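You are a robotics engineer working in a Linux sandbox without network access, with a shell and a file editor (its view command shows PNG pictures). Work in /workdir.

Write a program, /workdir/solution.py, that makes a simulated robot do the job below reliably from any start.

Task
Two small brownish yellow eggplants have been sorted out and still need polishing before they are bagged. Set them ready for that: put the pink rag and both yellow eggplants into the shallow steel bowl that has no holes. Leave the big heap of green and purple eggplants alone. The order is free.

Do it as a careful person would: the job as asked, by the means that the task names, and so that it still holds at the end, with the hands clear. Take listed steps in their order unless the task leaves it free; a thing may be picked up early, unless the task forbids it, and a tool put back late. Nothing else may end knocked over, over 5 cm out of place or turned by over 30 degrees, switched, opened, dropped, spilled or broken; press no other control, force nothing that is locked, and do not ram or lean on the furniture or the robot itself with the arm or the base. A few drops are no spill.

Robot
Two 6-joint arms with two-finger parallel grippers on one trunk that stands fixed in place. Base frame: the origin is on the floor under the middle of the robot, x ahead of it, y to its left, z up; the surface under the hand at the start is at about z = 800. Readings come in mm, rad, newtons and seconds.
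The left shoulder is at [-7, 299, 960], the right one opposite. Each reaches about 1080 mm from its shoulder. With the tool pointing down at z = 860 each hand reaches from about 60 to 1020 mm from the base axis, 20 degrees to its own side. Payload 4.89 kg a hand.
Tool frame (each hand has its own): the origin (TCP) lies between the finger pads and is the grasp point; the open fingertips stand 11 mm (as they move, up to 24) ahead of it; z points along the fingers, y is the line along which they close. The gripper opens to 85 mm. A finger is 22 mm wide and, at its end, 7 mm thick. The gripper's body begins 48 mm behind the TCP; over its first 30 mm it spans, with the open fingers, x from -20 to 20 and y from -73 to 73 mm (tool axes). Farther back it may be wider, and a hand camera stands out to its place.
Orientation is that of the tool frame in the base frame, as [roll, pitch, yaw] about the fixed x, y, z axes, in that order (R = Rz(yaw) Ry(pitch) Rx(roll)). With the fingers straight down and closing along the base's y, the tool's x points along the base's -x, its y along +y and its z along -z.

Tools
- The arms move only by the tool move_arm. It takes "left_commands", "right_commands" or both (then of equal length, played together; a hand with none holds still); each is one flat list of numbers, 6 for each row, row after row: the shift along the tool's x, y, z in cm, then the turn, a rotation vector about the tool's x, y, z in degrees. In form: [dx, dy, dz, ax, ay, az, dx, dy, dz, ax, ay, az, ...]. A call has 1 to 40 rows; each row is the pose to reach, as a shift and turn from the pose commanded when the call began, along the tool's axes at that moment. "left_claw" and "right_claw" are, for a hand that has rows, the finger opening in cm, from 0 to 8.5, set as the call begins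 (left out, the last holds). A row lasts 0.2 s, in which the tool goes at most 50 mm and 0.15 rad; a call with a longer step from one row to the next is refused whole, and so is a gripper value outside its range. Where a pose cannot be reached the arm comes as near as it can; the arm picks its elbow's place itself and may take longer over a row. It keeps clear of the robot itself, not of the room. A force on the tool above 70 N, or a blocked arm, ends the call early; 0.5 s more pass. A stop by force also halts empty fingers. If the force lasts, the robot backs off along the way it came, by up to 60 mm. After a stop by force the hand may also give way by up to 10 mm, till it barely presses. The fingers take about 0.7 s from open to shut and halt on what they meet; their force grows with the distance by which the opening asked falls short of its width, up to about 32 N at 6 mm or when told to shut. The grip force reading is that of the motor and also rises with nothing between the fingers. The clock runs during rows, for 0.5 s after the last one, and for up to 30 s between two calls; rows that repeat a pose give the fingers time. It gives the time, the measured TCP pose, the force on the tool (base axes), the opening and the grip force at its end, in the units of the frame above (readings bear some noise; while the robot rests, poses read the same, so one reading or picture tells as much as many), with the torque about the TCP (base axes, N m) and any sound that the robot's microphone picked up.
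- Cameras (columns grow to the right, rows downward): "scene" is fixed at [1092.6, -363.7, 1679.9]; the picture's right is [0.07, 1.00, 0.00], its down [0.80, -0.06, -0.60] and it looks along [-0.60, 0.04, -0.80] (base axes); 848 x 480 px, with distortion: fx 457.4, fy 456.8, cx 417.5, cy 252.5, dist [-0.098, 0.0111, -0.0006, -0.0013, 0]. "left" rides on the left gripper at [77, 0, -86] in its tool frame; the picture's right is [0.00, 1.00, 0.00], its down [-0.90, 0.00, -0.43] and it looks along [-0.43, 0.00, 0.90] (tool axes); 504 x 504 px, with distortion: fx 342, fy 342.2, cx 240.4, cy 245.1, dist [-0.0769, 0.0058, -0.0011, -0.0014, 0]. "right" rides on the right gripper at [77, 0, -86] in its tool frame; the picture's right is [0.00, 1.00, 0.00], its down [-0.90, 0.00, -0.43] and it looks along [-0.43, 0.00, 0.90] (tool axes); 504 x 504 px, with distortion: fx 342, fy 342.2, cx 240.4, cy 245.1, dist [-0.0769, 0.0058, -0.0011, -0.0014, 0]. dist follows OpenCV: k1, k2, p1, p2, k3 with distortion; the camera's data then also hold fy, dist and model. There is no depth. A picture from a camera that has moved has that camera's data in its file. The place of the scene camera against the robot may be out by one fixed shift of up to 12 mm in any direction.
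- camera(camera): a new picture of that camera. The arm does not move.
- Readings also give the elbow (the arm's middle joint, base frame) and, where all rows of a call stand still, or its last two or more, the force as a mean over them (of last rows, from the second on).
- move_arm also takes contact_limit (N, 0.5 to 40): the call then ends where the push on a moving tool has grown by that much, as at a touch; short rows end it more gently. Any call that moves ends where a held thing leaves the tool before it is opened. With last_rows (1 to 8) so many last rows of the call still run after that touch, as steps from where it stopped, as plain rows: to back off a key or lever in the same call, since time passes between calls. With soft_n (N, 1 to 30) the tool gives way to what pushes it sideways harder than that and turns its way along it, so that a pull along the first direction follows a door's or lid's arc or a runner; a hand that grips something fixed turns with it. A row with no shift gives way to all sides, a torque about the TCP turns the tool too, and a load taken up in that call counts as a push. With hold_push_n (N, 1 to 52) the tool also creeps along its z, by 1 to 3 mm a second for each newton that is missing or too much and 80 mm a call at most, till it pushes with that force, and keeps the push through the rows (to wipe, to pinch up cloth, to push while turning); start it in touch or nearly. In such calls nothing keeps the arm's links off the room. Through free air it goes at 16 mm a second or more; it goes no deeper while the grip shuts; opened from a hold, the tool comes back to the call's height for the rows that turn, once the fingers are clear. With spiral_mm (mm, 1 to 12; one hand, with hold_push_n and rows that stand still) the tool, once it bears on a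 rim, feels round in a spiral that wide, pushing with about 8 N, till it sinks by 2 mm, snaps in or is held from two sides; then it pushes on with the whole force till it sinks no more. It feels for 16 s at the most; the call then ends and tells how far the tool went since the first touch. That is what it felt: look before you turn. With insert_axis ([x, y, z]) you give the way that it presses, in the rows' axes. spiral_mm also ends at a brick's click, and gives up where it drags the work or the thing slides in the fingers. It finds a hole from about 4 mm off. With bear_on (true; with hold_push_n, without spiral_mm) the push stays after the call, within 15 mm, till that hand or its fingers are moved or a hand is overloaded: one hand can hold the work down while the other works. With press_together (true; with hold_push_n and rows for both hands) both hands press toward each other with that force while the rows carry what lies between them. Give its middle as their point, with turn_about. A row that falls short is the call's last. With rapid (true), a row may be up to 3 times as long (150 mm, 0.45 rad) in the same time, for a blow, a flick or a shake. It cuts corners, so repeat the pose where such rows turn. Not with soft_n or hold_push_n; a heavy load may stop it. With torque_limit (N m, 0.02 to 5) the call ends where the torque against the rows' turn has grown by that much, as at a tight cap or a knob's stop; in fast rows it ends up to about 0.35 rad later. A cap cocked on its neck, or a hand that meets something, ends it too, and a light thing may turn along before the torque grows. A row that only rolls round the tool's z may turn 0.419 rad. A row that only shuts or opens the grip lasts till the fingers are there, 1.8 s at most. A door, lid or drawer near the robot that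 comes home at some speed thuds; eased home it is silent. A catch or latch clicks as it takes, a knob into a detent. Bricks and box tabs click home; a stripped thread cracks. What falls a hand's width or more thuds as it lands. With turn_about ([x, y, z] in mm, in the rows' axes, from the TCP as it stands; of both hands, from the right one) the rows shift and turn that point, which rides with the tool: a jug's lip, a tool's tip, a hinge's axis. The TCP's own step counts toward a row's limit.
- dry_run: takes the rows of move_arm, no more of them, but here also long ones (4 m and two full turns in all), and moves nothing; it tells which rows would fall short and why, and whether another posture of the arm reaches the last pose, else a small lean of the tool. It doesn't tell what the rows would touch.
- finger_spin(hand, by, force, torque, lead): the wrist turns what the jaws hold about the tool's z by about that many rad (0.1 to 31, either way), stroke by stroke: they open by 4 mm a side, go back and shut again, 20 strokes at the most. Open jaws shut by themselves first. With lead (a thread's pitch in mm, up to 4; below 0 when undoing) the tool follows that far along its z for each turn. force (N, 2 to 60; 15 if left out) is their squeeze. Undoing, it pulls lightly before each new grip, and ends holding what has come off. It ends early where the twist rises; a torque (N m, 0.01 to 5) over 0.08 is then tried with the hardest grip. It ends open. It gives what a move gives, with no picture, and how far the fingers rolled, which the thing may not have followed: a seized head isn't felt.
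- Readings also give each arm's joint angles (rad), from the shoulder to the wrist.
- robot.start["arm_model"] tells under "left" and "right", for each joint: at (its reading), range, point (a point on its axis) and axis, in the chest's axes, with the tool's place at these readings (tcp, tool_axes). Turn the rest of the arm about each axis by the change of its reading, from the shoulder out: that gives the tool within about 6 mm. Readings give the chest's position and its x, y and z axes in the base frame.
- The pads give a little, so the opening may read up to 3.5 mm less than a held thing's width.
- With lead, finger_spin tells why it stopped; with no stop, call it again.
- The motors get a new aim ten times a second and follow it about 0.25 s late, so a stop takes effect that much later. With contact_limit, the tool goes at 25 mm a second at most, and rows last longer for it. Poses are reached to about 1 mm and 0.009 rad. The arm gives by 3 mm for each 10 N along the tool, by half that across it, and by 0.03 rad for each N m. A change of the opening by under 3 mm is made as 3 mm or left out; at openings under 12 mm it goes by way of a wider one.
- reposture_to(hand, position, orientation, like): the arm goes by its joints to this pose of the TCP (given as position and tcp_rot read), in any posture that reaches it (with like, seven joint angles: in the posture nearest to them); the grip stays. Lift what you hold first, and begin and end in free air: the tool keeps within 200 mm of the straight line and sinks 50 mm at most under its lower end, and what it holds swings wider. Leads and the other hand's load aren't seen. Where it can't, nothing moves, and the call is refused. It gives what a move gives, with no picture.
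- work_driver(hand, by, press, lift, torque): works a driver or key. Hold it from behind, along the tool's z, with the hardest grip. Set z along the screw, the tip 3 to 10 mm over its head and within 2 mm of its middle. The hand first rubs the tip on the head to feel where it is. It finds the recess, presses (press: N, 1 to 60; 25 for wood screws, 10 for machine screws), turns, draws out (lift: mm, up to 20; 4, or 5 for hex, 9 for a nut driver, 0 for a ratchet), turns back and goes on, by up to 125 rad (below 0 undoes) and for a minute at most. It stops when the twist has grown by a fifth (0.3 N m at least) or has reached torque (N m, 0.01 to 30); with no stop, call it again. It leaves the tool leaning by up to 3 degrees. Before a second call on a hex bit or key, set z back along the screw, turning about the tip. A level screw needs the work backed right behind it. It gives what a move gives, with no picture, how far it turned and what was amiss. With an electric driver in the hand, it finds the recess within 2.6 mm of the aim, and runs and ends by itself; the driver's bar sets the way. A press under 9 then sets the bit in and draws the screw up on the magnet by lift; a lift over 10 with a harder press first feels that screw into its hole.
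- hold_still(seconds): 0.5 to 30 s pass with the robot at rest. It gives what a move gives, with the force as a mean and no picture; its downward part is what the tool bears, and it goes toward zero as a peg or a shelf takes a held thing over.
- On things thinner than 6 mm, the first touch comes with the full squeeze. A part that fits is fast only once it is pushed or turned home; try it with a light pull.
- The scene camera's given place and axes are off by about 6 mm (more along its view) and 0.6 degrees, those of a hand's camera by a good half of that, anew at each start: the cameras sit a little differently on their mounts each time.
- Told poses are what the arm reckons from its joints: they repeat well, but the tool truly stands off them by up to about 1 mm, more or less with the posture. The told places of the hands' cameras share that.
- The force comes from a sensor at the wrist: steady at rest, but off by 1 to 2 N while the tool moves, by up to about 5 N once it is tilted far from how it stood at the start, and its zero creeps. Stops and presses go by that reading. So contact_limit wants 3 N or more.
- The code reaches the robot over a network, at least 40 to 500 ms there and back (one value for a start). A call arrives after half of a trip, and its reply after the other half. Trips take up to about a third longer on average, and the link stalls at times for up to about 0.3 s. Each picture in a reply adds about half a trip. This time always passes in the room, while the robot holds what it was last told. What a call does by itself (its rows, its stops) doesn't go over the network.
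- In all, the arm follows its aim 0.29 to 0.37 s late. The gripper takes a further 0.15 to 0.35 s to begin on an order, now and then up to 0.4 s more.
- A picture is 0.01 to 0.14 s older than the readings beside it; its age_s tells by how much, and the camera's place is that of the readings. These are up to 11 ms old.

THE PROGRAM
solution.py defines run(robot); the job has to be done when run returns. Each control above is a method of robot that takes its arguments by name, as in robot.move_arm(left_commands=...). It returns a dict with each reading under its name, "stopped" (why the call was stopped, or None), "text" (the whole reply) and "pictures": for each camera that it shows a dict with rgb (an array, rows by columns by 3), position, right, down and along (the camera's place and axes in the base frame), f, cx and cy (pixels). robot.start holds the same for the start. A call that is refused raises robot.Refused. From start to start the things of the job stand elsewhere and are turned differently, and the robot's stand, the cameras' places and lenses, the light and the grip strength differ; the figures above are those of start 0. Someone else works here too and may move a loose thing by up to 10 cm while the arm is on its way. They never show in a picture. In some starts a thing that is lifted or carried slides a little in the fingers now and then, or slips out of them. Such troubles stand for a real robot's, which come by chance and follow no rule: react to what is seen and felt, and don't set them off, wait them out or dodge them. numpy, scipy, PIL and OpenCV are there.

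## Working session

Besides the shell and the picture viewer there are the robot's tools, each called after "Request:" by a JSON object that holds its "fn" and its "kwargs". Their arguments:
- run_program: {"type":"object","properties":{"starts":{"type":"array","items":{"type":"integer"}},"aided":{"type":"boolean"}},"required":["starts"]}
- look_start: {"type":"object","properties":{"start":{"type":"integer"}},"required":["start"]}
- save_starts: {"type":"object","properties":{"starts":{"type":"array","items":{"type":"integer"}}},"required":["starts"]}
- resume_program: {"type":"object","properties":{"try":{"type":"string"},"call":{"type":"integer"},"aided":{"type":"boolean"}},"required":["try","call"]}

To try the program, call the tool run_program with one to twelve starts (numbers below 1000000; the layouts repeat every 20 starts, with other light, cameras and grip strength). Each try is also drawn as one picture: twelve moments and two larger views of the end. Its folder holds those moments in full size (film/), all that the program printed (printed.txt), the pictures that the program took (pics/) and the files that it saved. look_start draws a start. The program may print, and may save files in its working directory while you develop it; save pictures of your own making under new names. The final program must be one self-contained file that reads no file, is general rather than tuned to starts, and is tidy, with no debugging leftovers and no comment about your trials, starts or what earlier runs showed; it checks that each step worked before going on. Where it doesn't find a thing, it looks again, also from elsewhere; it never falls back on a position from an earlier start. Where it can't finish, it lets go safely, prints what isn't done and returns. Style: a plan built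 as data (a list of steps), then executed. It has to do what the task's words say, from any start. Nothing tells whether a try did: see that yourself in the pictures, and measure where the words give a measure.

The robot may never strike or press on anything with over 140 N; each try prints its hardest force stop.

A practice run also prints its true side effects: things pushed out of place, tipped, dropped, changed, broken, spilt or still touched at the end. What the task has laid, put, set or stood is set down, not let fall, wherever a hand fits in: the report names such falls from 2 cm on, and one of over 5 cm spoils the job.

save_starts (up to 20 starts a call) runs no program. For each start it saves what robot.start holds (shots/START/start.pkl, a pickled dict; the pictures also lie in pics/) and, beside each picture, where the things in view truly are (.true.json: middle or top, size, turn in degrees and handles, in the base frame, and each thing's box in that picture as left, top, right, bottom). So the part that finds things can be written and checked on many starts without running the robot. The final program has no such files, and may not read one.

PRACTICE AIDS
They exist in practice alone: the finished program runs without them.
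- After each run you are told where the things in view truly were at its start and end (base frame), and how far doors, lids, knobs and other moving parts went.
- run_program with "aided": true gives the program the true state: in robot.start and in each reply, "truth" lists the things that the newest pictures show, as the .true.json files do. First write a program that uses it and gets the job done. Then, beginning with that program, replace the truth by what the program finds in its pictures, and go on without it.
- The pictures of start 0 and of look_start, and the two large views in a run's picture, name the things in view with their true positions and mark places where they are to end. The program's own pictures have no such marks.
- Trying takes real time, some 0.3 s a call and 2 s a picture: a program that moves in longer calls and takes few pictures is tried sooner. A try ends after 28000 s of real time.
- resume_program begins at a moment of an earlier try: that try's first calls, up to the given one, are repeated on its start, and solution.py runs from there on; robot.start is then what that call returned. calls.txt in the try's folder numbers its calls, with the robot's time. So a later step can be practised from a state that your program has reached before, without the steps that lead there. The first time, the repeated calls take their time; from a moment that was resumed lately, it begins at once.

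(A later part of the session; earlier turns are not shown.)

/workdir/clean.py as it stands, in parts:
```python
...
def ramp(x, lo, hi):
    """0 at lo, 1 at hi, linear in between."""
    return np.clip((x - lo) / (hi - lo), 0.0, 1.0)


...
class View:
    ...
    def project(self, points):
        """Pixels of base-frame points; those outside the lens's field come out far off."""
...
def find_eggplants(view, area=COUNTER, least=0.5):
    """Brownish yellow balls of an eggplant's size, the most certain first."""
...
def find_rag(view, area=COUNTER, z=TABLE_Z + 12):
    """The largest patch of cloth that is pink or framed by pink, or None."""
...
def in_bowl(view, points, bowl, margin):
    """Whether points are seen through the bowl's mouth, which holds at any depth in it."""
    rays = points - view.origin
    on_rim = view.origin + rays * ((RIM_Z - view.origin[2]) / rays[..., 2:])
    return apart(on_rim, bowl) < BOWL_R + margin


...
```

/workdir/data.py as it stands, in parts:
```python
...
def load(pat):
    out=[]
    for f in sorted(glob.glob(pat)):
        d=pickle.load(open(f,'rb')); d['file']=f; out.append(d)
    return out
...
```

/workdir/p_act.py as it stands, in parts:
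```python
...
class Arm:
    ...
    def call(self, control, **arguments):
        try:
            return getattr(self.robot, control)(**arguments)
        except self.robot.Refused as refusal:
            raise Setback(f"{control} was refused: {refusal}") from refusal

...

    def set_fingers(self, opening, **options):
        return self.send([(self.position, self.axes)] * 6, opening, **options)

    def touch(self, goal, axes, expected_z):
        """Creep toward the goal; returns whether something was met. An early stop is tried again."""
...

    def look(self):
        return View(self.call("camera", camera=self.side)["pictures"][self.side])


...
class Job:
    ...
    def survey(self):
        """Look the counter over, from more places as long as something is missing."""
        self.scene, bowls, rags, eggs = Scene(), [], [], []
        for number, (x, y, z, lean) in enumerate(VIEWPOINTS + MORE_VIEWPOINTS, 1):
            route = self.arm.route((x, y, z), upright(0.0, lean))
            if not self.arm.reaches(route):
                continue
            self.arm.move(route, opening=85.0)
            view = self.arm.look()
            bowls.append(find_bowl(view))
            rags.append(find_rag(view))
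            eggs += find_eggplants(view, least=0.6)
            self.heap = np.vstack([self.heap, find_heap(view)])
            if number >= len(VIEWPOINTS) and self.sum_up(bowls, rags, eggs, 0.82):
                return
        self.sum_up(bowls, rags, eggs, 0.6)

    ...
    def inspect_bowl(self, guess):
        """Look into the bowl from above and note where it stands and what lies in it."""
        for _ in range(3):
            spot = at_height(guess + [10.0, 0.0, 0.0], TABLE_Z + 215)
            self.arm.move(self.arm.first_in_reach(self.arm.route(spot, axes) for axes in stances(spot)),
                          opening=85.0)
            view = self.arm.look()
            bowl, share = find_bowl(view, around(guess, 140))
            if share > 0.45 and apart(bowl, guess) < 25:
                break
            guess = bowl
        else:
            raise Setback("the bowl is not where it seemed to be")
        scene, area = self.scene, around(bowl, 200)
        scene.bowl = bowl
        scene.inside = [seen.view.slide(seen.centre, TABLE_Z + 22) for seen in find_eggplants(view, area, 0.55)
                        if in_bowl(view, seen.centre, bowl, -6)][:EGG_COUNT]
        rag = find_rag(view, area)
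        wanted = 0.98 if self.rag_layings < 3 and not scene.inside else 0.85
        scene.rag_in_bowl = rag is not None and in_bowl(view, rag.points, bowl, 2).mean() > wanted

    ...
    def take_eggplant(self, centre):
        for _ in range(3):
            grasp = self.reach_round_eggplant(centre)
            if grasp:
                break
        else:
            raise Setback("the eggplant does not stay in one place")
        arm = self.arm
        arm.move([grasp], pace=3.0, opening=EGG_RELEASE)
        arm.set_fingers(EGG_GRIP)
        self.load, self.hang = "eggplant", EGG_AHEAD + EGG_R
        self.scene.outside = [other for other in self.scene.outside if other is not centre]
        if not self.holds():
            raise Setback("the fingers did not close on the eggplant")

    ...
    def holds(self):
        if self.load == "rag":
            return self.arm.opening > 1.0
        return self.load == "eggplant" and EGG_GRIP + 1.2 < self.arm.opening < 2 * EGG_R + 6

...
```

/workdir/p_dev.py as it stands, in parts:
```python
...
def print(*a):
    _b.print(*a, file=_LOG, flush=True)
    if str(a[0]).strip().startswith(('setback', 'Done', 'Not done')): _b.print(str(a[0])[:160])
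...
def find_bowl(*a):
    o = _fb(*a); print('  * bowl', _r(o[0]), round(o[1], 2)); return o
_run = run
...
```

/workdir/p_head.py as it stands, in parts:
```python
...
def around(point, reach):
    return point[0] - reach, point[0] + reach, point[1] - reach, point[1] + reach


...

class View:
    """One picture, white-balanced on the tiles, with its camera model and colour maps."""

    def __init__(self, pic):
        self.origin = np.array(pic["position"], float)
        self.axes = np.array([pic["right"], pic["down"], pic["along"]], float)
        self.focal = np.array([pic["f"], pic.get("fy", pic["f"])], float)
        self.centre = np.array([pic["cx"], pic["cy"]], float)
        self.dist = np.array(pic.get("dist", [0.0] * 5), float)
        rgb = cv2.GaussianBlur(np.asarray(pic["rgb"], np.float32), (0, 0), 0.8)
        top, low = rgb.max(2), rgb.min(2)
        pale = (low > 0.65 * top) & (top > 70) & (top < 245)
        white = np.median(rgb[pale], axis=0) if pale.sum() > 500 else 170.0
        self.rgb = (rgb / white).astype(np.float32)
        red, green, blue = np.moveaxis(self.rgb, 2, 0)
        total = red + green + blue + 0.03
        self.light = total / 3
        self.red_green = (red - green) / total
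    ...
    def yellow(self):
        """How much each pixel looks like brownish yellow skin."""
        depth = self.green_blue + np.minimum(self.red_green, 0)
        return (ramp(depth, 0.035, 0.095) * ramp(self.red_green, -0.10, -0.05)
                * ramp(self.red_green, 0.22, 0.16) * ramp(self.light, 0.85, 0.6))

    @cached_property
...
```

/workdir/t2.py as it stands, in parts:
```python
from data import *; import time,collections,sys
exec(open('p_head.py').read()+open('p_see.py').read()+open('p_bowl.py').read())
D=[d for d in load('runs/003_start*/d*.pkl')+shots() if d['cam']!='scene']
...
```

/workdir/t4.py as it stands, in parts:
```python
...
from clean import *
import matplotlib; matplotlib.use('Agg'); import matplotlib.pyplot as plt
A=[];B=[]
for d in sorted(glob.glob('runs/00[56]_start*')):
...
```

View /workdir/v/a.png

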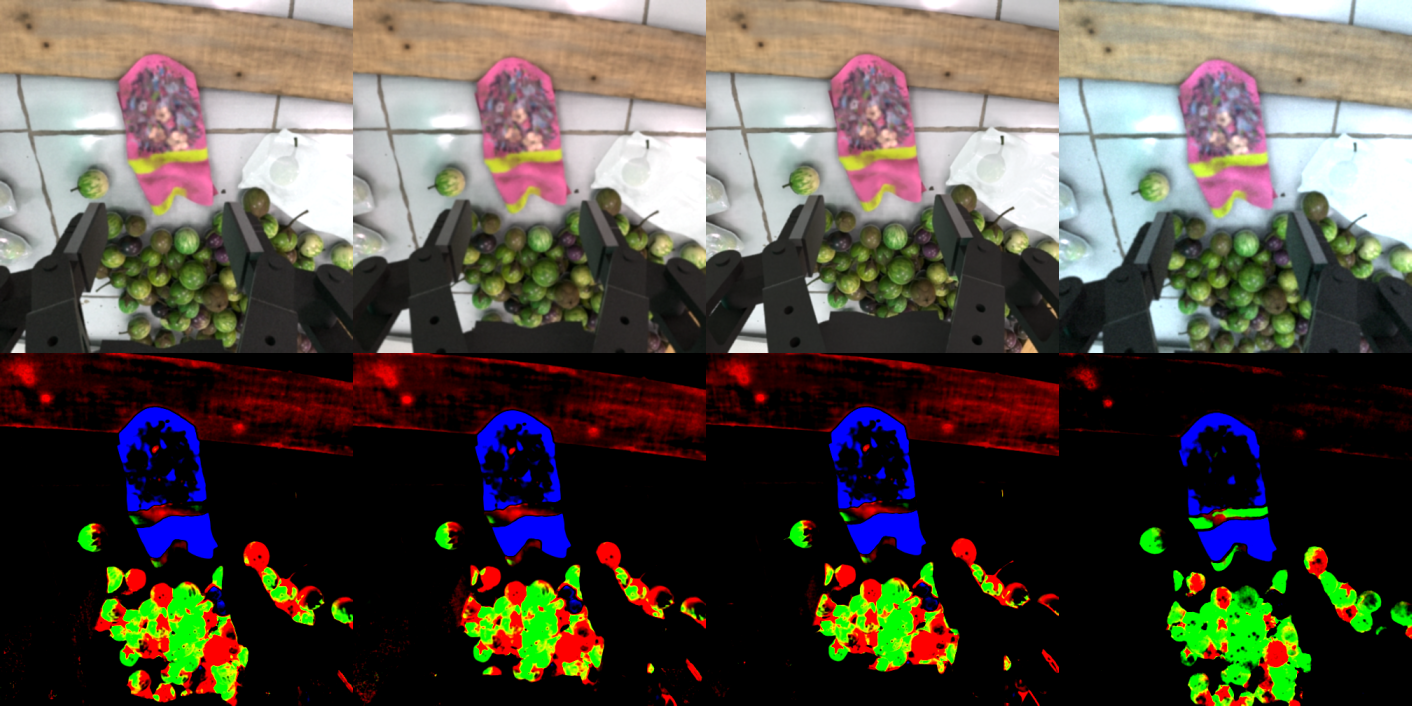

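```bash
cd /workdir && python - <<'EOF'
s=open('t4.py').read()
s=s.replace("import matplotlib; matplotlib.use('Agg'); import matplotlib.pyplot as plt\n","")
s=s[:s.index('fig,ax')]+'''
im=np.full((500,700,3),255,np.uint8)
for g in np.arange(0,1,.1): cv2.line(im,(int(g*700),0),(int(g*700),500),(220,220,220)); cv2.putText(im,f'{g:.1f}',(int(g*700),495),0,.4,(0,0,0))
for g in np.arange(-.4,1.2,.2): y=int(500-(g+.5)/1.7*500); cv2.line(im,(0,y),(700,y),(220,220,220)); cv2.putText(im,f'{g:.1f}',(0,y),0,.4,(0,0,0))
for X,c in ((A,(0,0,255)),(B,(255,0,0))):
    x=np.clip(X[:,0]*700,0,699).astype(int); y=np.clip(500-(X[:,1]/X[:,2]+.5)/1.7*500,0,499).astype(int); im[y,x]=c
r=pickle.load(open('runs/005_start7/d026.pkl','rb'))['pic']; v=View(r)
a=cv2.resize(np.asarray(r['rgb'])[10:330,80:400,::-1],(500,500))
cv2.imwrite('v/sc.png',np.hstack([im,a]))
for least in (0.4,0.55): print([(np.round(e.centre),round(e.score,2)) for e in find_eggplants(v,around([534,-194],200),least)])
'''
open('t4.py','w').write(s)
EOF
python t4.py
```

```text
[(array([ 539., -151.,  827.]), 0.87), (array([ 465., -203.,  866.]), 0.43)]
[(array([ 539., -151.,  827.]), 0.87), (array([ 489., -206.,  804.]), 0.64)]
```

View /workdir/v/sc.png

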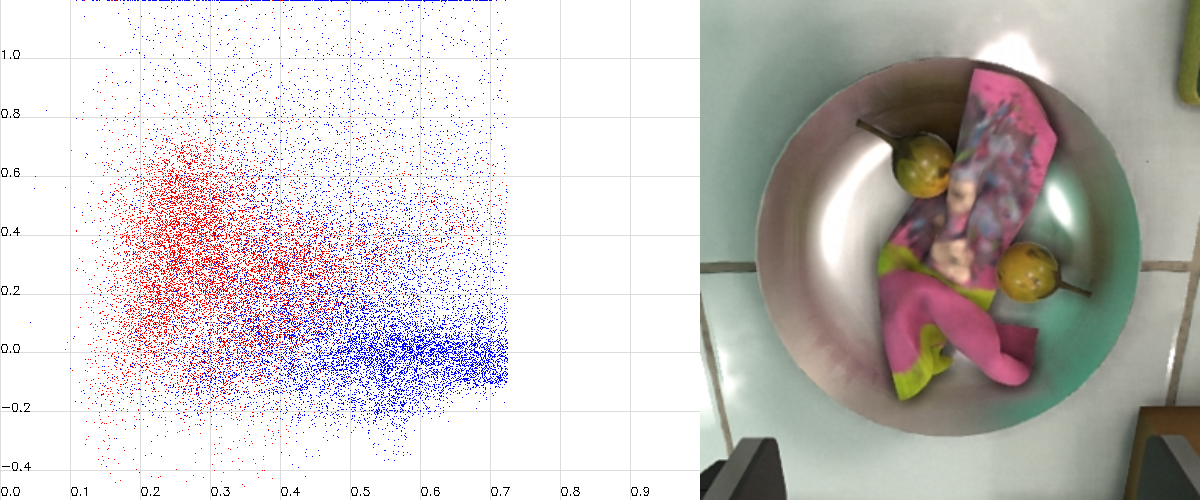

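```bash
cd /workdir && cat > t5.py <<'EOF'
import glob, pickle, re, numpy as np, cv2
from multiprocessing import Pool
from clean import *
items=[]
for d in sorted(glob.glob('runs/00[5-9]_start*')):
    L=open(d+'/log.txt').read().split('\n'); n=0; sets=0
    for l in L:
        if l.startswith('set it'): sets+=1
        m=re.match(r'  pic (\d+)',l)
        if m: n=int(m[1])
        if '* inspect_bowl' in l and n not in(26,):
            items.append((d,n,sets,np.array(eval(re.search(r"'bowl': (\[[^]]*\])",l)[1]))))
def job(a):
    (d,n,sets,bowl),(lo,hi,l0,l1,h0,h1)=a
    v=View(pickle.load(open(f'{d}/d{n:03d}.pkl','rb'))['pic'])
    depth=v.green_blue+np.minimum(v.red_green,0)
    lemon=ramp(v.light,l0,l1)*ramp(v.red_green/np.maximum(v.green_blue,.01),h0,h1)
    v.yellow=(v.yellow*ramp(depth,lo,hi)*(1-lemon)).astype(np.float32)
    S=[e.score for e in find_eggplants(v,around(bowl,130),0.3) if in_bowl(v,e.centre,bowl,-6)]+[0,0,0]
    return (S[sets-1] if sets else 1, S[sets], d[5:], n)
with Pool(8) as P:
  for par in [(-1,0,5,6,.25,.12),(-1,0,.34,.44,.22,.12),(.08,.13,.34,.44,.22,.12),(.1,.15,.34,.44,.22,.12),(.08,.13,.30,.42,.26,.14),(.08,.13,.38,.46,.2,.12)]:
    R=P.map(job,[(i,par) for i in items])
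    print(par,'true',[(round(r[0],2),r[2][4:],r[3]) for r in sorted(R)[:4]],'false',[round(r[1],2) for r in sorted(R,key=lambda r:-r[1])[:6]])
EOF
nproc; OMP_NUM_THREADS=1 timeout 550 python t5.py
```

```text
2
(-1, 0, 5, 6, 0.25, 0.12) true [(0.59, 'start7', 22), (0.63, 'start31', 22), (0.66, 'start35', 22), (0.7, 'start25', 22)] false [0.86, 0.76, 0.65, 0.65, 0.64, 0.63]
(-1, 0, 0.34, 0.44, 0.22, 0.12) true [(0.46, 'start7', 22), (0.7, 'start31', 22), (0.71, 'start35', 22), (0.72, 'start25', 22)] false [0.44, 0.43, 0.4, 0.4, 0.35, 0.34]
(0.08, 0.13, 0.34, 0.44, 0.22, 0.12) true [(0.59, 'start21', 22), (0.67, 'start7', 22), (0.7, 'start25', 22), (0.71, 'start35', 22)] false [0.32, 0.31, 0, 0, 0, 0]
(0.1, 0.15, 0.34, 0.44, 0.22, 0.12) true [(0.52, 'start21', 22), (0.66, 'start35', 22), (0.69, 'start31', 22), (0.7, 'start7', 22)] false [0.31, 0, 0, 0, 0, 0]
(0.08, 0.13, 0.3, 0.42, 0.26, 0.14) true [(0.59, 'start21', 22), (0.64, 'start7', 22), (0.65, 'start25', 22), (0.68, 'start35', 22)] false [0.32, 0, 0, 0, 0, 0]
(0.08, 0.13, 0.38, 0.46, 0.2, 0.12) true [(0.59, 'start21', 22), (0.68, 'start7', 22), (0.71, 'start25', 22), (0.72, 'start31', 22)] false [0.33, 0, 0, 0, 0, 0]
```

```bash
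cd /workdir && python - <<'EOF'
def rep(a, b, cnt=1):
    global s
    assert s.count(a) == cnt, (a, s.count(a))
    s = s.replace(a, b)
s = open('p_head.py').read()
open('p_head.py','w').write(s)
s = open('p_see.py').read() if 'class View' in open('p_see.py').read() else None
f = 'p_see.py' if s else 'p_head.py'
s = open(f).read()
rep('''    """One picture, white-balanced on the tiles, with its camera model and colour maps."""

    def __init__(self, pic):
''', '''    """One picture, white-balanced on the tiles, with its camera model and colour maps.

    A strict view suits a close look into the bowl: it does not take dull reflections in the
    steel, or the rag's lemon trim, for eggplant skin.
    """

    def __init__(self, pic, strict=False):
        self.strict = strict
''')
rep('''        return (ramp(depth, 0.035, 0.095) * ramp(self.red_green, -0.10, -0.05)
                * ramp(self.red_green, 0.22, 0.16) * ramp(self.light, 0.85, 0.6))
''', '''        skin = (ramp(depth, 0.035, 0.095) * ramp(self.red_green, -0.10, -0.05)
                * ramp(self.red_green, 0.22, 0.16) * ramp(self.light, 0.85, 0.6))
        if self.strict:
            warmth = self.red_green / np.maximum(self.green_blue, 0.01)
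            skin *= ramp(depth, 0.08, 0.13) * (1 - ramp(self.light, 0.38, 0.46) * ramp(warmth, 0.2, 0.12))
        return skin
''')
open(f,'w').write(s)
s = open('p_act.py').read()
rep('''    def look(self):
        return View(self.call("camera", camera=self.side)["pictures"][self.side])''', '''    def look(self, strict=False):
        return View(self.call("camera", camera=self.side)["pictures"][self.side], strict)''')
rep('''            view = self.arm.look()
            bowl, share = find_bowl(view, around(guess, 140))''', '''            view = self.arm.look(strict=True)
            bowl, share = find_bowl(view, around(guess, 140))''')
rep('find_eggplants(view, area, 0.55)', 'find_eggplants(view, area, 0.45)')
rep('''        arm = self.arm
        if self.holds():
            arm.touch(''', '''        arm = self.arm
        if self.load:
            arm.set_fingers(None)
        if self.holds():
            arm.touch(''')
rep('''    def set_fingers(self, opening, **options):
''', '''    def set_fingers(self, opening, **options):
        """Stand still till the fingers have settled; with None they keep their last order."""
''')
open('p_act.py','w').write(s)
EOF
cat > p_trouble.py <<'EOF'

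# ---- emulated troubles (development only)
import random as _rn, sys as _sys, os as _os
class _Tr(_Rec):
    def __init__(s, r, modes):
        super().__init__(r); s.off = np.zeros(3); s.modes = modes; s.claw = 8.5; s.seen = {}
    def fix(s, o):
        o = dict(o)
        if 'right_position' in o: o['right_position'] = np.round(np.array(o['right_position']) + s.off, 1).tolist()
        if o.get('pictures'): o['pictures'] = {k: dict(p, position=np.array(p['position']) + s.off) for k, p in o['pictures'].items()}
        return o
    def camera(s, **k): return s.fix(super().camera(**k))
    def move_arm(s, **k):
        names = []; f = _sys._getframe()
        while f: names.append(f.f_code.co_name); f = f.f_back
        s.claw = k.get('right_claw', s.claw)
        step = next((n for n in ('inspect_bowl', 'take_rag', 'take_eggplant', 'bring_over_bowl', 'set_down') if n in names), None)
        if step in ('bring_over_bowl', 'set_down'): step += '_rag' if s.claw == 0 else '_egg'
        n = s.seen[step] = s.seen.get(step, 0) + 1
        m = s.modes.get((step, n))
        if m and m[0] == 'slip':
            rows = k['right_commands']; cut = max(1, int(len(rows) // 6 * m[1]))
            super().move_arm(right_commands=rows[:6 * cut])
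            super().move_arm(right_commands=[0.0] * 18, right_claw=5.0)
            o = dict(super().move_arm(right_commands=[0.0] * 18, right_claw=s.claw)); o['stopped'] = 'EMULATED slip'
            return s.fix(o)
        o = super().move_arm(**k)
        if m and m[0] == 'shift':
            d = np.array([m[1], m[2], 0.0]); R = Rotation.from_euler('xyz', o['right_tcp_rot']).as_matrix()
            o = super().move_arm(right_commands=np.concatenate([np.r_[R.T @ -d / 10 * min(t, 1), 0, 0, 0] for t in (.25, .5, .75, 1, 1)]).tolist())
            s.off += d; print('  EMULATED shift', d)
        return s.fix(o)
def run(robot):
    b = [t['centre'] for t in robot.start['truth'] if t['name'] == 'scale bowl']
    key = int(round(b[0][0])) if b else None
    modes = PLANS.get(min(PLANS, key=lambda k: abs(k - key))) if key else PLANS[_rn.choice(list(PLANS))]
    _b.print(modes); _run(_Tr(robot, modes))
EOF
cat > plans.py <<'EOF'
PLANS = {
 316: {('bring_over_bowl_rag', 2): ('slip', 0.8), ('bring_over_bowl_egg', 2): ('slip', 0.5)},      # layout 0
 469: {('bring_over_bowl_rag', 1): ('slip', 1.0), ('bring_over_bowl_egg', 3): ('slip', 1.0)},      # 2
 437: {('take_rag', 2): ('shift', 0, 70), ('take_eggplant', 4): ('shift', 60, -60), ('bring_over_bowl_egg', 2): ('shift', -40, 80)},  # 4
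 495: {('take_rag', 1): ('shift', 70, 70), ('bring_over_bowl_rag', 2): ('shift', -70, -70), ('take_eggplant', 1): ('shift', 0, 100)},  # 11
 368: {('bring_over_bowl_rag', 2): ('slip', 0.55), ('bring_over_bowl_egg', 4): ('slip', 0.4)},     # 12
 585: {('bring_over_bowl_rag', 2): ('slip', 0.7), ('bring_over_bowl_egg', 2): ('slip', 0.85)},     # 16
}
EOF
cat > build.sh <<'EOF'
cat p_head.py p_see.py p_bowl.py p_act.py > clean.py
case "$1" in final) cp clean.py solution.py;; trouble) cat clean.py p_dev.py plans.py p_trouble.py > solution.py;; *) cat clean.py p_dev.py > solution.py;; esac
python -c "import clean"
EOF
sh build.sh trouble
```

```text
(no output)
```

Request:
{"fn": "run_program", "kwargs": {"starts": [20,22,24,31,32,36], "aided": true}}

```text
start 20: the program ran to its end; ended at 247 s after 176 calls; force stops 0; side effects: none; picture: runs/008_start20/film.png
truly, at the start (base frame, mm): pink rag middle [865.0, -529.0, 809.0], its own corners [[798.0, -493.0, 801.0], [803.0, -587.0, 801.0], [948.0, -554.0, 801.0], [936.0, -461.0, 801.0]], 46% lying open; scale bowl middle [316.0, -432.0, 822.0], turned 90.0 degrees; eggplant middle [432.0, -78.0, 859.0], turned -90.0 degrees; eggplant middle [292.0, -637.0, 827.0], turned 76.0 degrees; sponge middle [430.0, -80.0, 816.0]; dotted cloth middle [531.0, -902.0, 837.0], its own corners [[396.0, -772.0, 801.0], [411.0, -1017.0, 801.0], [658.0, -1037.0, 801.0], [658.0, -760.0, 801.0]], 55% lying open; weathered board middle [748.0, -627.0, 808.0], turned -95.0 degrees; clear bag middle [810.0, 0.0, 860.0], its own corners [[705.0, 92.0, 854.0], [668.0, -6.0, 858.0], [919.0, -89.0, 864.0], [948.0, 17.0, 861.0]], 95% lying open; clear bag middle [808.0, 39.0, 854.0], its own corners [[663.0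, 60.0, 856.0], [692.0, -48.0, 857.0], [951.0, 18.0, 854.0], [922.0, 123.0, 838.0]], 99% lying open; cardboard box middle [816.0, 3.0, 868.0], turned -90.0 degrees; welded bag block middle [825.0, -15.0, 842.0], turned -88.0 degrees
truly, at the end (base frame, mm): pink rag middle [306.0, -427.0, 814.0], its own corners [[270.0, -423.0, 808.0], [289.0, -434.0, 805.0], [360.0, -447.0, 805.0], [381.0, -410.0, 809.0]], 33% lying open; scale bowl middle [316.0, -432.0, 822.0], turned 90.0 degrees; eggplant middle [343.0, -440.0, 829.0], turned -90.0 degrees; eggplant middle [274.0, -418.0, 823.0], turned -80.0 degrees; sponge middle [430.0, -80.0, 816.0]
{('bring_over_bowl_rag', 2): ('slip', 0.8), ('bring_over_bowl_egg', 2): ('slip', 0.5)}
  setback: EMULATED slip
  setback: EMULATED slip
Done: the rag and both eggplants are in the bowl.

start 22: the program ran to its end; ended at 244 s after 168 calls; force stops 0; side effects: none; picture: runs/008_start22/film.png
truly, at the start (base frame, mm): pink rag middle [865.0, -479.0, 809.0], its own corners [[798.0, -444.0, 801.0], [803.0, -537.0, 801.0], [948.0, -504.0, 801.0], [936.0, -411.0, 801.0]], 46% lying open; scale bowl middle [469.0, -376.0, 822.0], turned -57.0 degrees; eggplant middle [432.0, -28.0, 859.0], turned -90.0 degrees; eggplant middle [304.0, -537.0, 827.0], turned 96.0 degrees; sponge middle [430.0, -30.0, 816.0]; weathered board middle [748.0, -577.0, 808.0], turned -95.0 degrees; dotted cloth middle [531.0, -853.0, 837.0], its own corners [[396.0, -722.0, 801.0], [410.0, -967.0, 801.0], [658.0, -987.0, 801.0], [658.0, -710.0, 801.0]], 55% lying open
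truly, at the end (base frame, mm): pink rag middle [468.0, -380.0, 813.0], its own corners [[408.0, -385.0, 814.0], [419.0, -391.0, 805.0], [523.0, -399.0, 806.0], [516.0, -326.0, 810.0]], 34% lying open; scale bowl middle [469.0, -376.0, 822.0], turned -57.0 degrees; eggplant middle [484.0, -406.0, 833.0], turned -90.0 degrees; eggplant middle [429.0, -365.0, 832.0], turned 91.0 degrees; weathered board middle [748.0, -577.0, 808.0], turned -95.0 degrees; sponge middle [430.0, -30.0, 816.0]
{('bring_over_bowl_rag', 1): ('slip', 1.0), ('bring_over_bowl_egg', 3): ('slip', 1.0)}
  setback: EMULATED slip
  setback: EMULATED slip
Done: the rag and both eggplants are in the bowl.

start 24: the program ran to its end; ended at 189 s after 132 calls; force stops 0; side effects: none; picture: runs/008_start24/film.png
truly, at the start (base frame, mm): pink rag middle [915.0, -479.0, 809.0], its own corners [[848.0, -444.0, 801.0], [853.0, -537.0, 801.0], [998.0, -504.0, 801.0], [986.0, -411.0, 801.0]], 46% lying open; scale bowl middle [437.0, -364.0, 822.0], turned 104.0 degrees; eggplant middle [482.0, -28.0, 859.0], turned -90.0 degrees; eggplant middle [584.0, -579.0, 827.0], turned -1.0 degrees; sponge middle [480.0, -30.0, 816.0]; clear bag middle [860.0, 50.0, 860.0], its own corners [[755.0, 142.0, 854.0], [718.0, 44.0, 858.0], [969.0, -39.0, 864.0], [998.0, 67.0, 861.0]], 95% lying open; clear bag middle [858.0, 89.0, 854.0], its own corners [[713.0, 110.0, 856.0], [742.0, 1.0, 857.0], [1001.0, 68.0, 854.0], [972.0, 172.0, 838.0]], 99% lying open; cardboard box middle [866.0, 53.0, 868.0], turned -90.0 degrees; welded bag block middle [875.0, 34.0, 842.0], turned -89.0 degrees; clear bag middle [901.0, 1.0, 858.0], its own corners [[770.0, 64.0, 856.0], [764.0,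 -47.0, 856.0], [1026.0, -55.0, 876.0], [1034.0, 41.0, 858.0]], 97% lying open; welded bag block middle [871.0, 32.0, 818.0], turned -90.0 degrees; clear bag middle [920.0, 52.0, 857.0], its own corners [[790.0, -13.0, 861.0], [875.0, -82.0, 862.0], [1043.0, 116.0, 868.0], [963.0, 172.0, 859.0]], 96% lying open; clear bag middle [928.0, 63.0, 872.0], its own corners [[807.0, 116.0, 862.0], [801.0, 7.0, 860.0], [1045.0, 23.0, 871.0], [1041.0, 123.0, 867.0]], 87% lying open; clear bag middle [939.0, 42.0, 864.0], its own corners [[799.0, 39.0, 865.0], [842.0, -60.0, 865.0], [1049.0, 51.0, 893.0], [1031.0, 143.0, 860.0]], 89% lying open
truly, at the end (base frame, mm): pink rag middle [435.0, -394.0, 816.0], its own corners [[375.0, -387.0, 805.0], [382.0, -404.0, 809.0], [474.0, -416.0, 809.0], [503.0, -357.0, 808.0]], 30% lying open; scale bowl middle [437.0, -364.0, 822.0], turned 104.0 degrees; eggplant middle [473.0, -371.0, 831.0], turned -90.0 degrees; eggplant middle [431.0, -376.0, 827.0], turned 4.0 degrees; sponge middle [480.0, -30.0, 816.0]
{('take_rag', 2): ('shift', 0, 70), ('take_eggplant', 4): ('shift', 60, -60), ('bring_over_bowl_egg', 2): ('shift', -40, 80)}
Done: the rag and both eggplants are in the bowl.

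start 31: the program ran to its end; ended at 190 s after 124 calls; force stops 0; side effects: none; picture: runs/008_start31/film.png
truly, at the start (base frame, mm): pink rag middle [915.0, -529.0, 809.0], its own corners [[848.0, -494.0, 801.0], [853.0, -587.0, 801.0], [998.0, -554.0, 801.0], [986.0, -461.0, 801.0]], 46% lying open; scale bowl middle [495.0, -358.0, 822.0], turned 5.0 degrees; eggplant middle [482.0, -78.0, 859.0], turned -90.0 degrees; eggplant middle [534.0, -513.0, 827.0], turned -43.0 degrees; sponge middle [480.0, -80.0, 816.0]; clear bag middle [860.0, 0.0, 860.0], its own corners [[755.0, 92.0, 854.0], [718.0, -6.0, 858.0], [969.0, -89.0, 864.0], [998.0, 17.0, 861.0]], 95% lying open; clear bag middle [858.0, 39.0, 854.0], its own corners [[713.0, 60.0, 856.0], [742.0, -49.0, 857.0], [1001.0, 18.0, 854.0], [972.0, 122.0, 838.0]], 99% lying open; cardboard box middle [866.0, 3.0, 868.0], turned -90.0 degrees; welded bag block middle [875.0, -16.0, 842.0], turned -89.0 degrees; welded bag block middle [871.0, -18.0, 818.0], turned -90.0 degrees; clear bag middle [901.0, -49.0, 858.0], its own corners [[770.0, 14.0, 856.0], [764.0, -97.0, 856.0], [1026.0, -105.0, 876.0], [1034.0, -9.0, 858.0]], 97% lying open; clear bag middle [928.0, 13.0, 872.0], its own corners [[807.0, 66.0, 862.0], [801.0, -43.0, 860.0], [1045.0, -27.0, 871.0], [1041.0, 73.0, 867.0]], 87% lying open; clear bag middle [920.0, 2.0, 857.0], its own corners [[790.0, -63.0, 861.0], [875.0, -132.0, 862.0], [1043.0, 66.0, 868.0], [963.0, 122.0, 859.0]], 96% lying open; clear bag middle [939.0, -8.0, 864.0], its own corners [[799.0, -11.0, 865.0], [842.0, -110.0, 865.0], [1049.0, 1.0, 893.0], [1031.0, 93.0, 860.0]], 89% lying open
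truly, at the end (base frame, mm): pink rag middle [502.0, -353.0, 813.0], its own corners [[448.0, -301.0, 813.0], [443.0, -399.0, 805.0], [529.0, -390.0, 806.0], [519.0, -299.0, 807.0]], 38% lying open; scale bowl middle [495.0, -358.0, 822.0], turned 5.0 degrees; eggplant middle [516.0, -340.0, 833.0], turned -88.0 degrees; eggplant middle [469.0, -362.0, 832.0], turned -16.0 degrees; sponge middle [480.0, -80.0, 816.0]; weathered board middle [798.0, -627.0, 808.0], turned -95.0 degrees
{('take_rag', 1): ('shift', 70, 70), ('bring_over_bowl_rag', 2): ('shift', -70, -70), ('take_eggplant', 1): ('shift', 0, 100)}
  setback: no yellow eggplant lies where one was seen
Done: the rag and both eggplants are in the bowl.

start 32: the program ran to its end; ended at 285 s after 172 calls; force stops 0; side effects: none; picture: runs/008_start32/film.png
truly, at the start (base frame, mm): pink rag middle [915.0, -479.0, 809.0], its own corners [[848.0, -443.0, 801.0], [853.0, -537.0, 801.0], [998.0, -504.0, 801.0], [986.0, -411.0, 801.0]], 46% lying open; scale bowl middle [368.0, -300.0, 822.0], turned 2.0 degrees; eggplant middle [482.0, -28.0, 859.0], turned -90.0 degrees; eggplant middle [527.0, -566.0, 827.0], turned 8.0 degrees; sponge middle [480.0, -30.0, 816.0]; clear bag middle [860.0, 50.0, 860.0], its own corners [[755.0, 142.0, 854.0], [718.0, 44.0, 858.0], [969.0, -39.0, 864.0], [998.0, 67.0, 861.0]], 95% lying open; clear bag middle [858.0, 89.0, 854.0], its own corners [[713.0, 110.0, 856.0], [742.0, 2.0, 857.0], [1001.0, 68.0, 854.0], [972.0, 173.0, 838.0]], 99% lying open; dotted cloth middle [581.0, -852.0, 837.0], its own corners [[446.0, -722.0, 801.0], [461.0, -967.0, 801.0], [708.0, -987.0, 801.0], [708.0, -710.0, 801.0]], 55% lying open; cardboard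 box middle [866.0, 53.0, 868.0], turned -90.0 degrees; welded bag block middle [875.0, 35.0, 842.0], turned -88.0 degrees; clear bag middle [901.0, 1.0, 858.0], its own corners [[770.0, 64.0, 856.0], [764.0, -47.0, 856.0], [1027.0, -55.0, 876.0], [1034.0, 41.0, 858.0]], 97% lying open; welded bag block middle [871.0, 33.0, 818.0], turned -90.0 degrees
truly, at the end (base frame, mm): pink rag middle [368.0, -288.0, 813.0], its own corners [[316.0, -261.0, 807.0], [306.0, -307.0, 806.0], [422.0, -305.0, 806.0], [405.0, -271.0, 806.0]], 30% lying open; scale bowl middle [368.0, -300.0, 822.0], turned 1.0 degrees; eggplant middle [410.0, -260.0, 821.0], turned -79.0 degrees; eggplant middle [341.0, -321.0, 831.0], turned 14.0 degrees; sponge middle [480.0, -30.0, 816.0]
{('bring_over_bowl_rag', 2): ('slip', 0.55), ('bring_over_bowl_egg', 4): ('slip', 0.4)}
  setback: EMULATED slip
  setback: EMULATED slip
Done: the rag and both eggplants are in the bowl.

start 36: the program ran to its end; ended at 312 s after 278 calls; force stops 0; side effects: eggplant was dropped, not set down; eggplant was let fall 5 cm into its place; picture: runs/008_start36/film.png
truly, at the start (base frame, mm): pink rag middle [915.0, -429.0, 809.0], its own corners [[848.0, -394.0, 801.0], [853.0, -487.0, 801.0], [998.0, -454.0, 801.0], [986.0, -361.0, 801.0]], 46% lying open; scale bowl middle [585.0, -343.0, 822.0], turned -3.0 degrees; eggplant middle [482.0, 22.0, 859.0], turned -90.0 degrees; eggplant middle [450.0, -438.0, 827.0], turned -97.0 degrees; sponge middle [480.0, 20.0, 816.0]; weathered board middle [798.0, -527.0, 808.0], turned -95.0 degrees; dotted cloth middle [581.0, -803.0, 837.0], its own corners [[446.0, -672.0, 801.0], [460.0, -917.0, 801.0], [708.0, -937.0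, 801.0], [708.0, -660.0, 801.0]], 55% lying open; knotted bag middle [811.0, -784.0, 896.0], turned -84.0 degrees; knotted bag middle [801.0, -773.0, 838.0], turned -99.0 degrees; knotted bag middle [862.0, -694.0, 822.0], turned -91.0 degrees; knotted bag middle [885.0, -773.0, 879.0], turned -88.0 degrees; knotted bag middle [910.0, -808.0, 901.0], turned -93.0 degrees
truly, at the end (base frame, mm): pink rag middle [569.0, -376.0, 824.0], its own corners [[522.0, -363.0, 805.0], [527.0, -374.0, 805.0], [635.0, -380.0, 806.0], [610.0, -337.0, 805.0]], 25% lying open; scale bowl middle [585.0, -343.0, 822.0], turned -3.0 degrees; eggplant middle [566.0, -336.0, 831.0], turned -68.0 degrees; eggplant middle [554.0, -374.0, 829.0], turned -106.0 degrees; weathered board middle [798.0, -527.0, 808.0], turned -95.0 degrees; eggplant middle [934.0, -281.0, 818.0], turned -106.0 degrees; eggplant middle [992.0, -315.0, 823.0], turned 99.0 degrees; started bag middle [987.0, -207.0, 813.0], its own corners [[1098.0, -122.0, 819.0], [1003.0, -69.0, 842.0], [891.0, -296.0, 822.0], [974.0, -338.0, 808.0]], 88% lying open
{('bring_over_bowl_rag', 2): ('slip', 0.7), ('bring_over_bowl_egg', 2): ('slip', 0.85)}
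  setback: EMULATED slip
  setback: EMULATED slip
  setback: no yellow eggplant lies where one was seen
  setback: no yellow eggplant lies where one was seen
  setback: no yellow eggplant lies where one was seen
Not done: 1 yellow eggplant(s) not seen in the bowl
```

```bash
cd /workdir && grep -E "^[a-z]|setback|survey \{|inspect_bowl" runs/008_start36/log.txt | cut -c1-220 | sed "s/np\.//g"; grep "pic" runs/008_start36/log.txt | awk '{$1="";$2="";print}' | uniq -c | cut -c1-150; python - <<'EOF'
import pickle, glob, re, cv2, numpy as np
L=open('/workdir/runs/008_start36/log.txt').read().split('\n'); n=0; ns=[]
for i,l in enumerate(L):
    m=re.match(r'  pic (\d+)',l)
    if m: n=int(m[1])
    if '* inspect_bowl' in l or 'no yellow' in l: ns.append(n)
print(ns)
ims=[cv2.putText(cv2.resize(np.ascontiguousarray(pickle.load(open(f'/workdir/runs/008_start36/d{n:03d}.pkl','rb'))['pic']['rgb'][...,::-1]),(320,320)),str(n),(4,18),0,.6,(0,0,255),2) for n in ns[:12]]
while len(ims)%4: ims.append(ims[0]*0)
cv2.imwrite('/workdir/v/a.png',np.vstack([np.hstack(ims[i:i+4]) for i in range(0,len(ims),4)]))
EOF
```

```text
park the left arm
survey the counter
  * inspect_bowl {'bowl': [584.0, -350.0, 843.0], 'rag': None, 'rin': False, 'ins': [], 'out': [], 'heap': 266}
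  * survey {'bowl': [584.0, -350.0, 843.0], 'rag': [911.7, -434.5, 812.0], 'rin': False, 'ins': [], 'out': [[478.4, 5.7, 868.5], [449.8, -446.2, 804.0]], 'heap': 266}
take the rag
bring it over the bowl
  setback: EMULATED slip
survey the counter
  * inspect_bowl {'bowl': [584.0, -350.0, 843.0], 'rag': None, 'rin': True_, 'ins': [], 'out': [], 'heap': 523}
  * survey {'bowl': [584.0, -350.0, 843.0], 'rag': None, 'rin': True_, 'ins': [], 'out': [[478.3, 5.2, 868.5], [449.3, -446.2, 804.0]], 'heap': 523}
take a yellow eggplant
bring it over the bowl
  setback: EMULATED slip
survey the counter
  * inspect_bowl {'bowl': [584.0, -350.0, 843.0], 'rag': None, 'rin': False_, 'ins': [[547.2, -367.2, 822.0]], 'out': [], 'heap': 812}
  * survey {'bowl': [584.0, -350.0, 843.0], 'rag': [682.8, -369.0, 812.0], 'rin': False_, 'ins': [[547.2, -367.2, 822.0]], 'out': [[478.4, 5.1, 870.0]], 'heap': 812}
take the rag
bring it over the bowl
lay it in the bowl
  * inspect_bowl {'bowl': [584.0, -350.0, 843.0], 'rag': [682.8, -369.0, 812.0], 'rin': True_, 'ins': [], 'out': [[478.4, 5.1, 870.0]], 'heap': 812}
take a yellow eggplant
bring it over the bowl
set it in the bowl
  * inspect_bowl {'bowl': [584.0, -350.0, 843.0], 'rag': [682.8, -369.0, 812.0], 'rin': True_, 'ins': [[564.5, -342.3, 822.0]], 'out': [], 'heap': 812}
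survey the counter
  * inspect_bowl {'bowl': [586.0, -350.0, 843.0], 'rag': None, 'rin': True_, 'ins': [[564.5, -341.8, 822.0]], 'out': [], 'heap': 1068}
  * survey {'bowl': [586.0, -350.0, 843.0], 'rag': None, 'rin': True_, 'ins': [[564.5, -341.8, 822.0]], 'out': [[977.6, -105.9, 804.0]], 'heap': 1093}
take a yellow eggplant
  setback: no yellow eggplant lies where one was seen
survey the counter
  * inspect_bowl {'bowl': [584.0, -350.0, 843.0], 'rag': None, 'rin': True_, 'ins': [[564.5, -341.8, 822.0]], 'out': [], 'heap': 1353}
  * survey {'bowl': [584.0, -350.0, 843.0], 'rag': None, 'rin': True_, 'ins': [[564.5, -341.8, 822.0]], 'out': [[956.3, -49.4, 870.0]], 'heap': 1381}
take a yellow eggplant
  setback: no yellow eggplant lies where one was seen
survey the counter
  * inspect_bowl {'bowl': [584.0, -350.0, 843.0], 'rag': None, 'rin': True_, 'ins': [[564.4, -341.7, 822.0]], 'out': [], 'heap': 1642}
  * survey {'bowl': [584.0, -350.0, 843.0], 'rag': None, 'rin': True_, 'ins': [[564.4, -341.7, 822.0]], 'out': [[685.0, -56.4, 870.0]], 'heap': 1665}
take a yellow eggplant
  setback: no yellow eggplant lies where one was seen
survey the counter
  * inspect_bowl {'bowl': [586.0, -350.0, 843.0], 'rag': None, 'rin': True_, 'ins': [[564.5, -341.8, 822.0]], 'out': [], 'heap': 1921}
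  * survey {'bowl': [586.0, -350.0, 843.0], 'rag': None, 'rin': True_, 'ins': [[564.5, -341.8, 822.0]], 'out': [], 'heap': 1946}
      6   [('pin', [915, -429, 809]), ('sca', [585, -343, 822]), ('egg', [482, 22, 859]), ('egg', [450, -438, 827])]
      9   [('pin', [680, -369, 828]), ('sca', [585, -343, 822]), ('egg', [482, 22, 859]), ('egg', [450, -438, 827])]
      6   [('pin', [680, -369, 828]), ('sca', [585, -343, 822]), ('egg', [482, 22, 859]), ('egg', [547, -364, 831])]
      1   [('pin', [562, -353, 969]), ('sca', [585, -343, 822]), ('egg', [482, 22, 859]), ('egg', [547, -364, 831])]
      6   [('pin', [565, -361, 832]), ('sca', [585, -343, 822]), ('egg', [482, 22, 859]), ('egg', [547, -364, 831])]
      1   [('pin', [570, -372, 829]), ('sca', [585, -343, 822]), ('egg', [560, -350, 884]), ('egg', [551, -371, 830])]
     44   [('pin', [569, -376, 824]), ('sca', [585, -343, 822]), ('egg', [566, -336, 831]), ('egg', [554, -374, 829])]
[4, 10, 19, 23, 30, 34, 41, 45, 52, 56, 63, 67]
```

View /workdir/v/a.png

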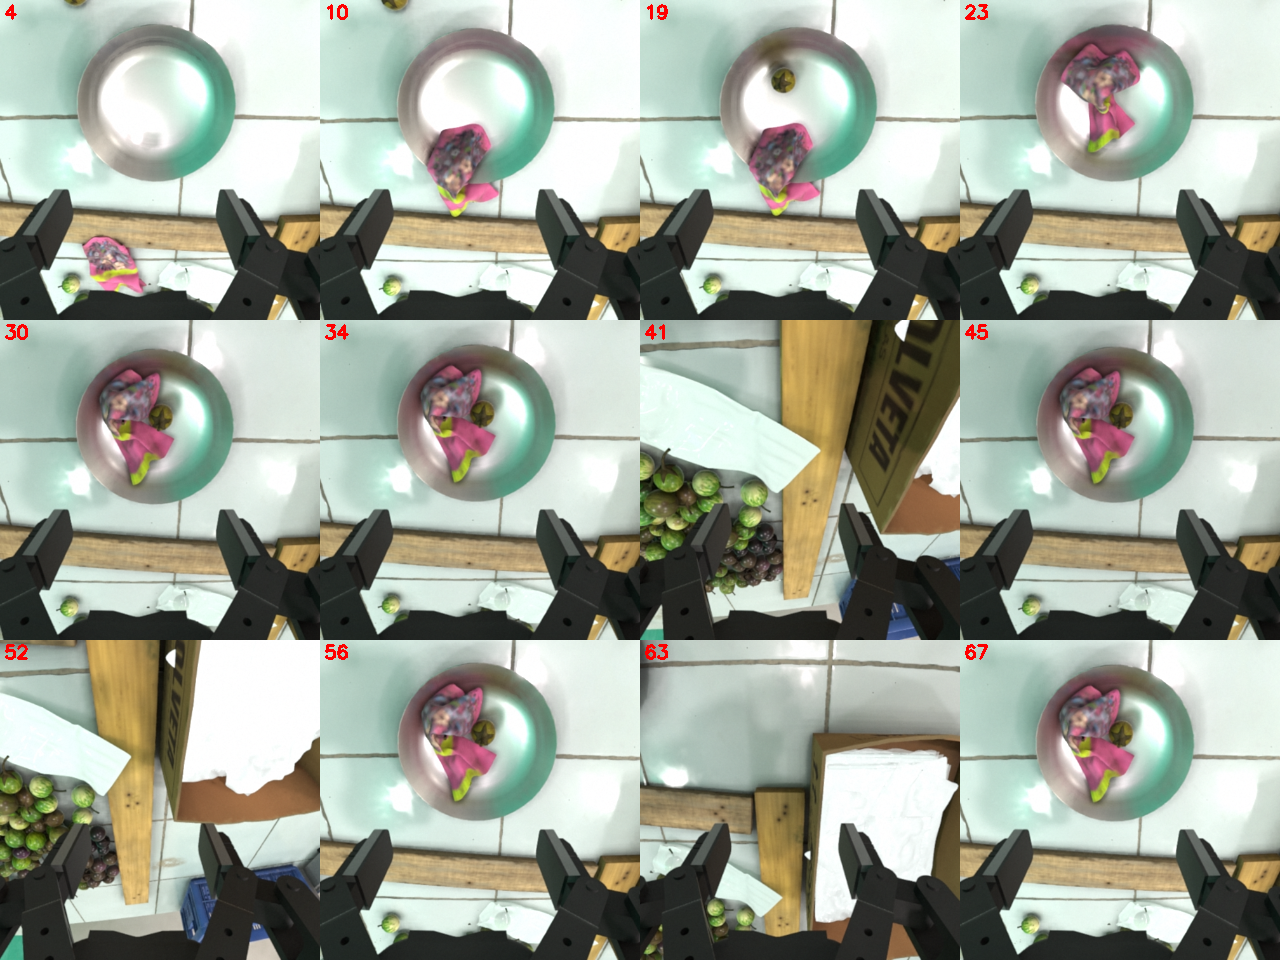

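```bash
cd /workdir && cat > t6.py <<'EOF'
import pickle, cv2, numpy as np
from clean import *
out=[]
for f,bowl in (('008_start36/d010',[584,-350,843]),('008_start36/d019',[584,-350,843]),('008_start36/d023',[584,-350,843]),('007_start38/d026',[582,-416,843])):
    p=pickle.load(open(f'runs/{f}.pkl','rb'))['pic']; v=View(p); bowl=np.array(bowl,float)
    bowl=find_bowl(v,around(bowl,140))[0]
    r=find_rag(v,around(bowl,200)); im=np.ascontiguousarray(p['rgb'][...,::-1]); m=im.copy()//2; m[v.pink>0.5]=(255,0,255)
    for q in v.project(r.points[::3]).astype(int): cv2.circle(im,tuple(q),0,(255,255,0))
    print(f,len(r.points)*4,in_bowl(v,r.points,bowl,2).mean())
    out.append(np.vstack([im[20:360,90:410],m[20:360,90:410]]))
cv2.imwrite('v/a.png',np.hstack(out))
EOF
python t6.py
```

```text
008_start36/d010 2812 0.9871977240398293
008_start36/d019 9656 0.6234465617232808
008_start36/d023 8684 1.0
007_start38/d026 7840 1.0
```

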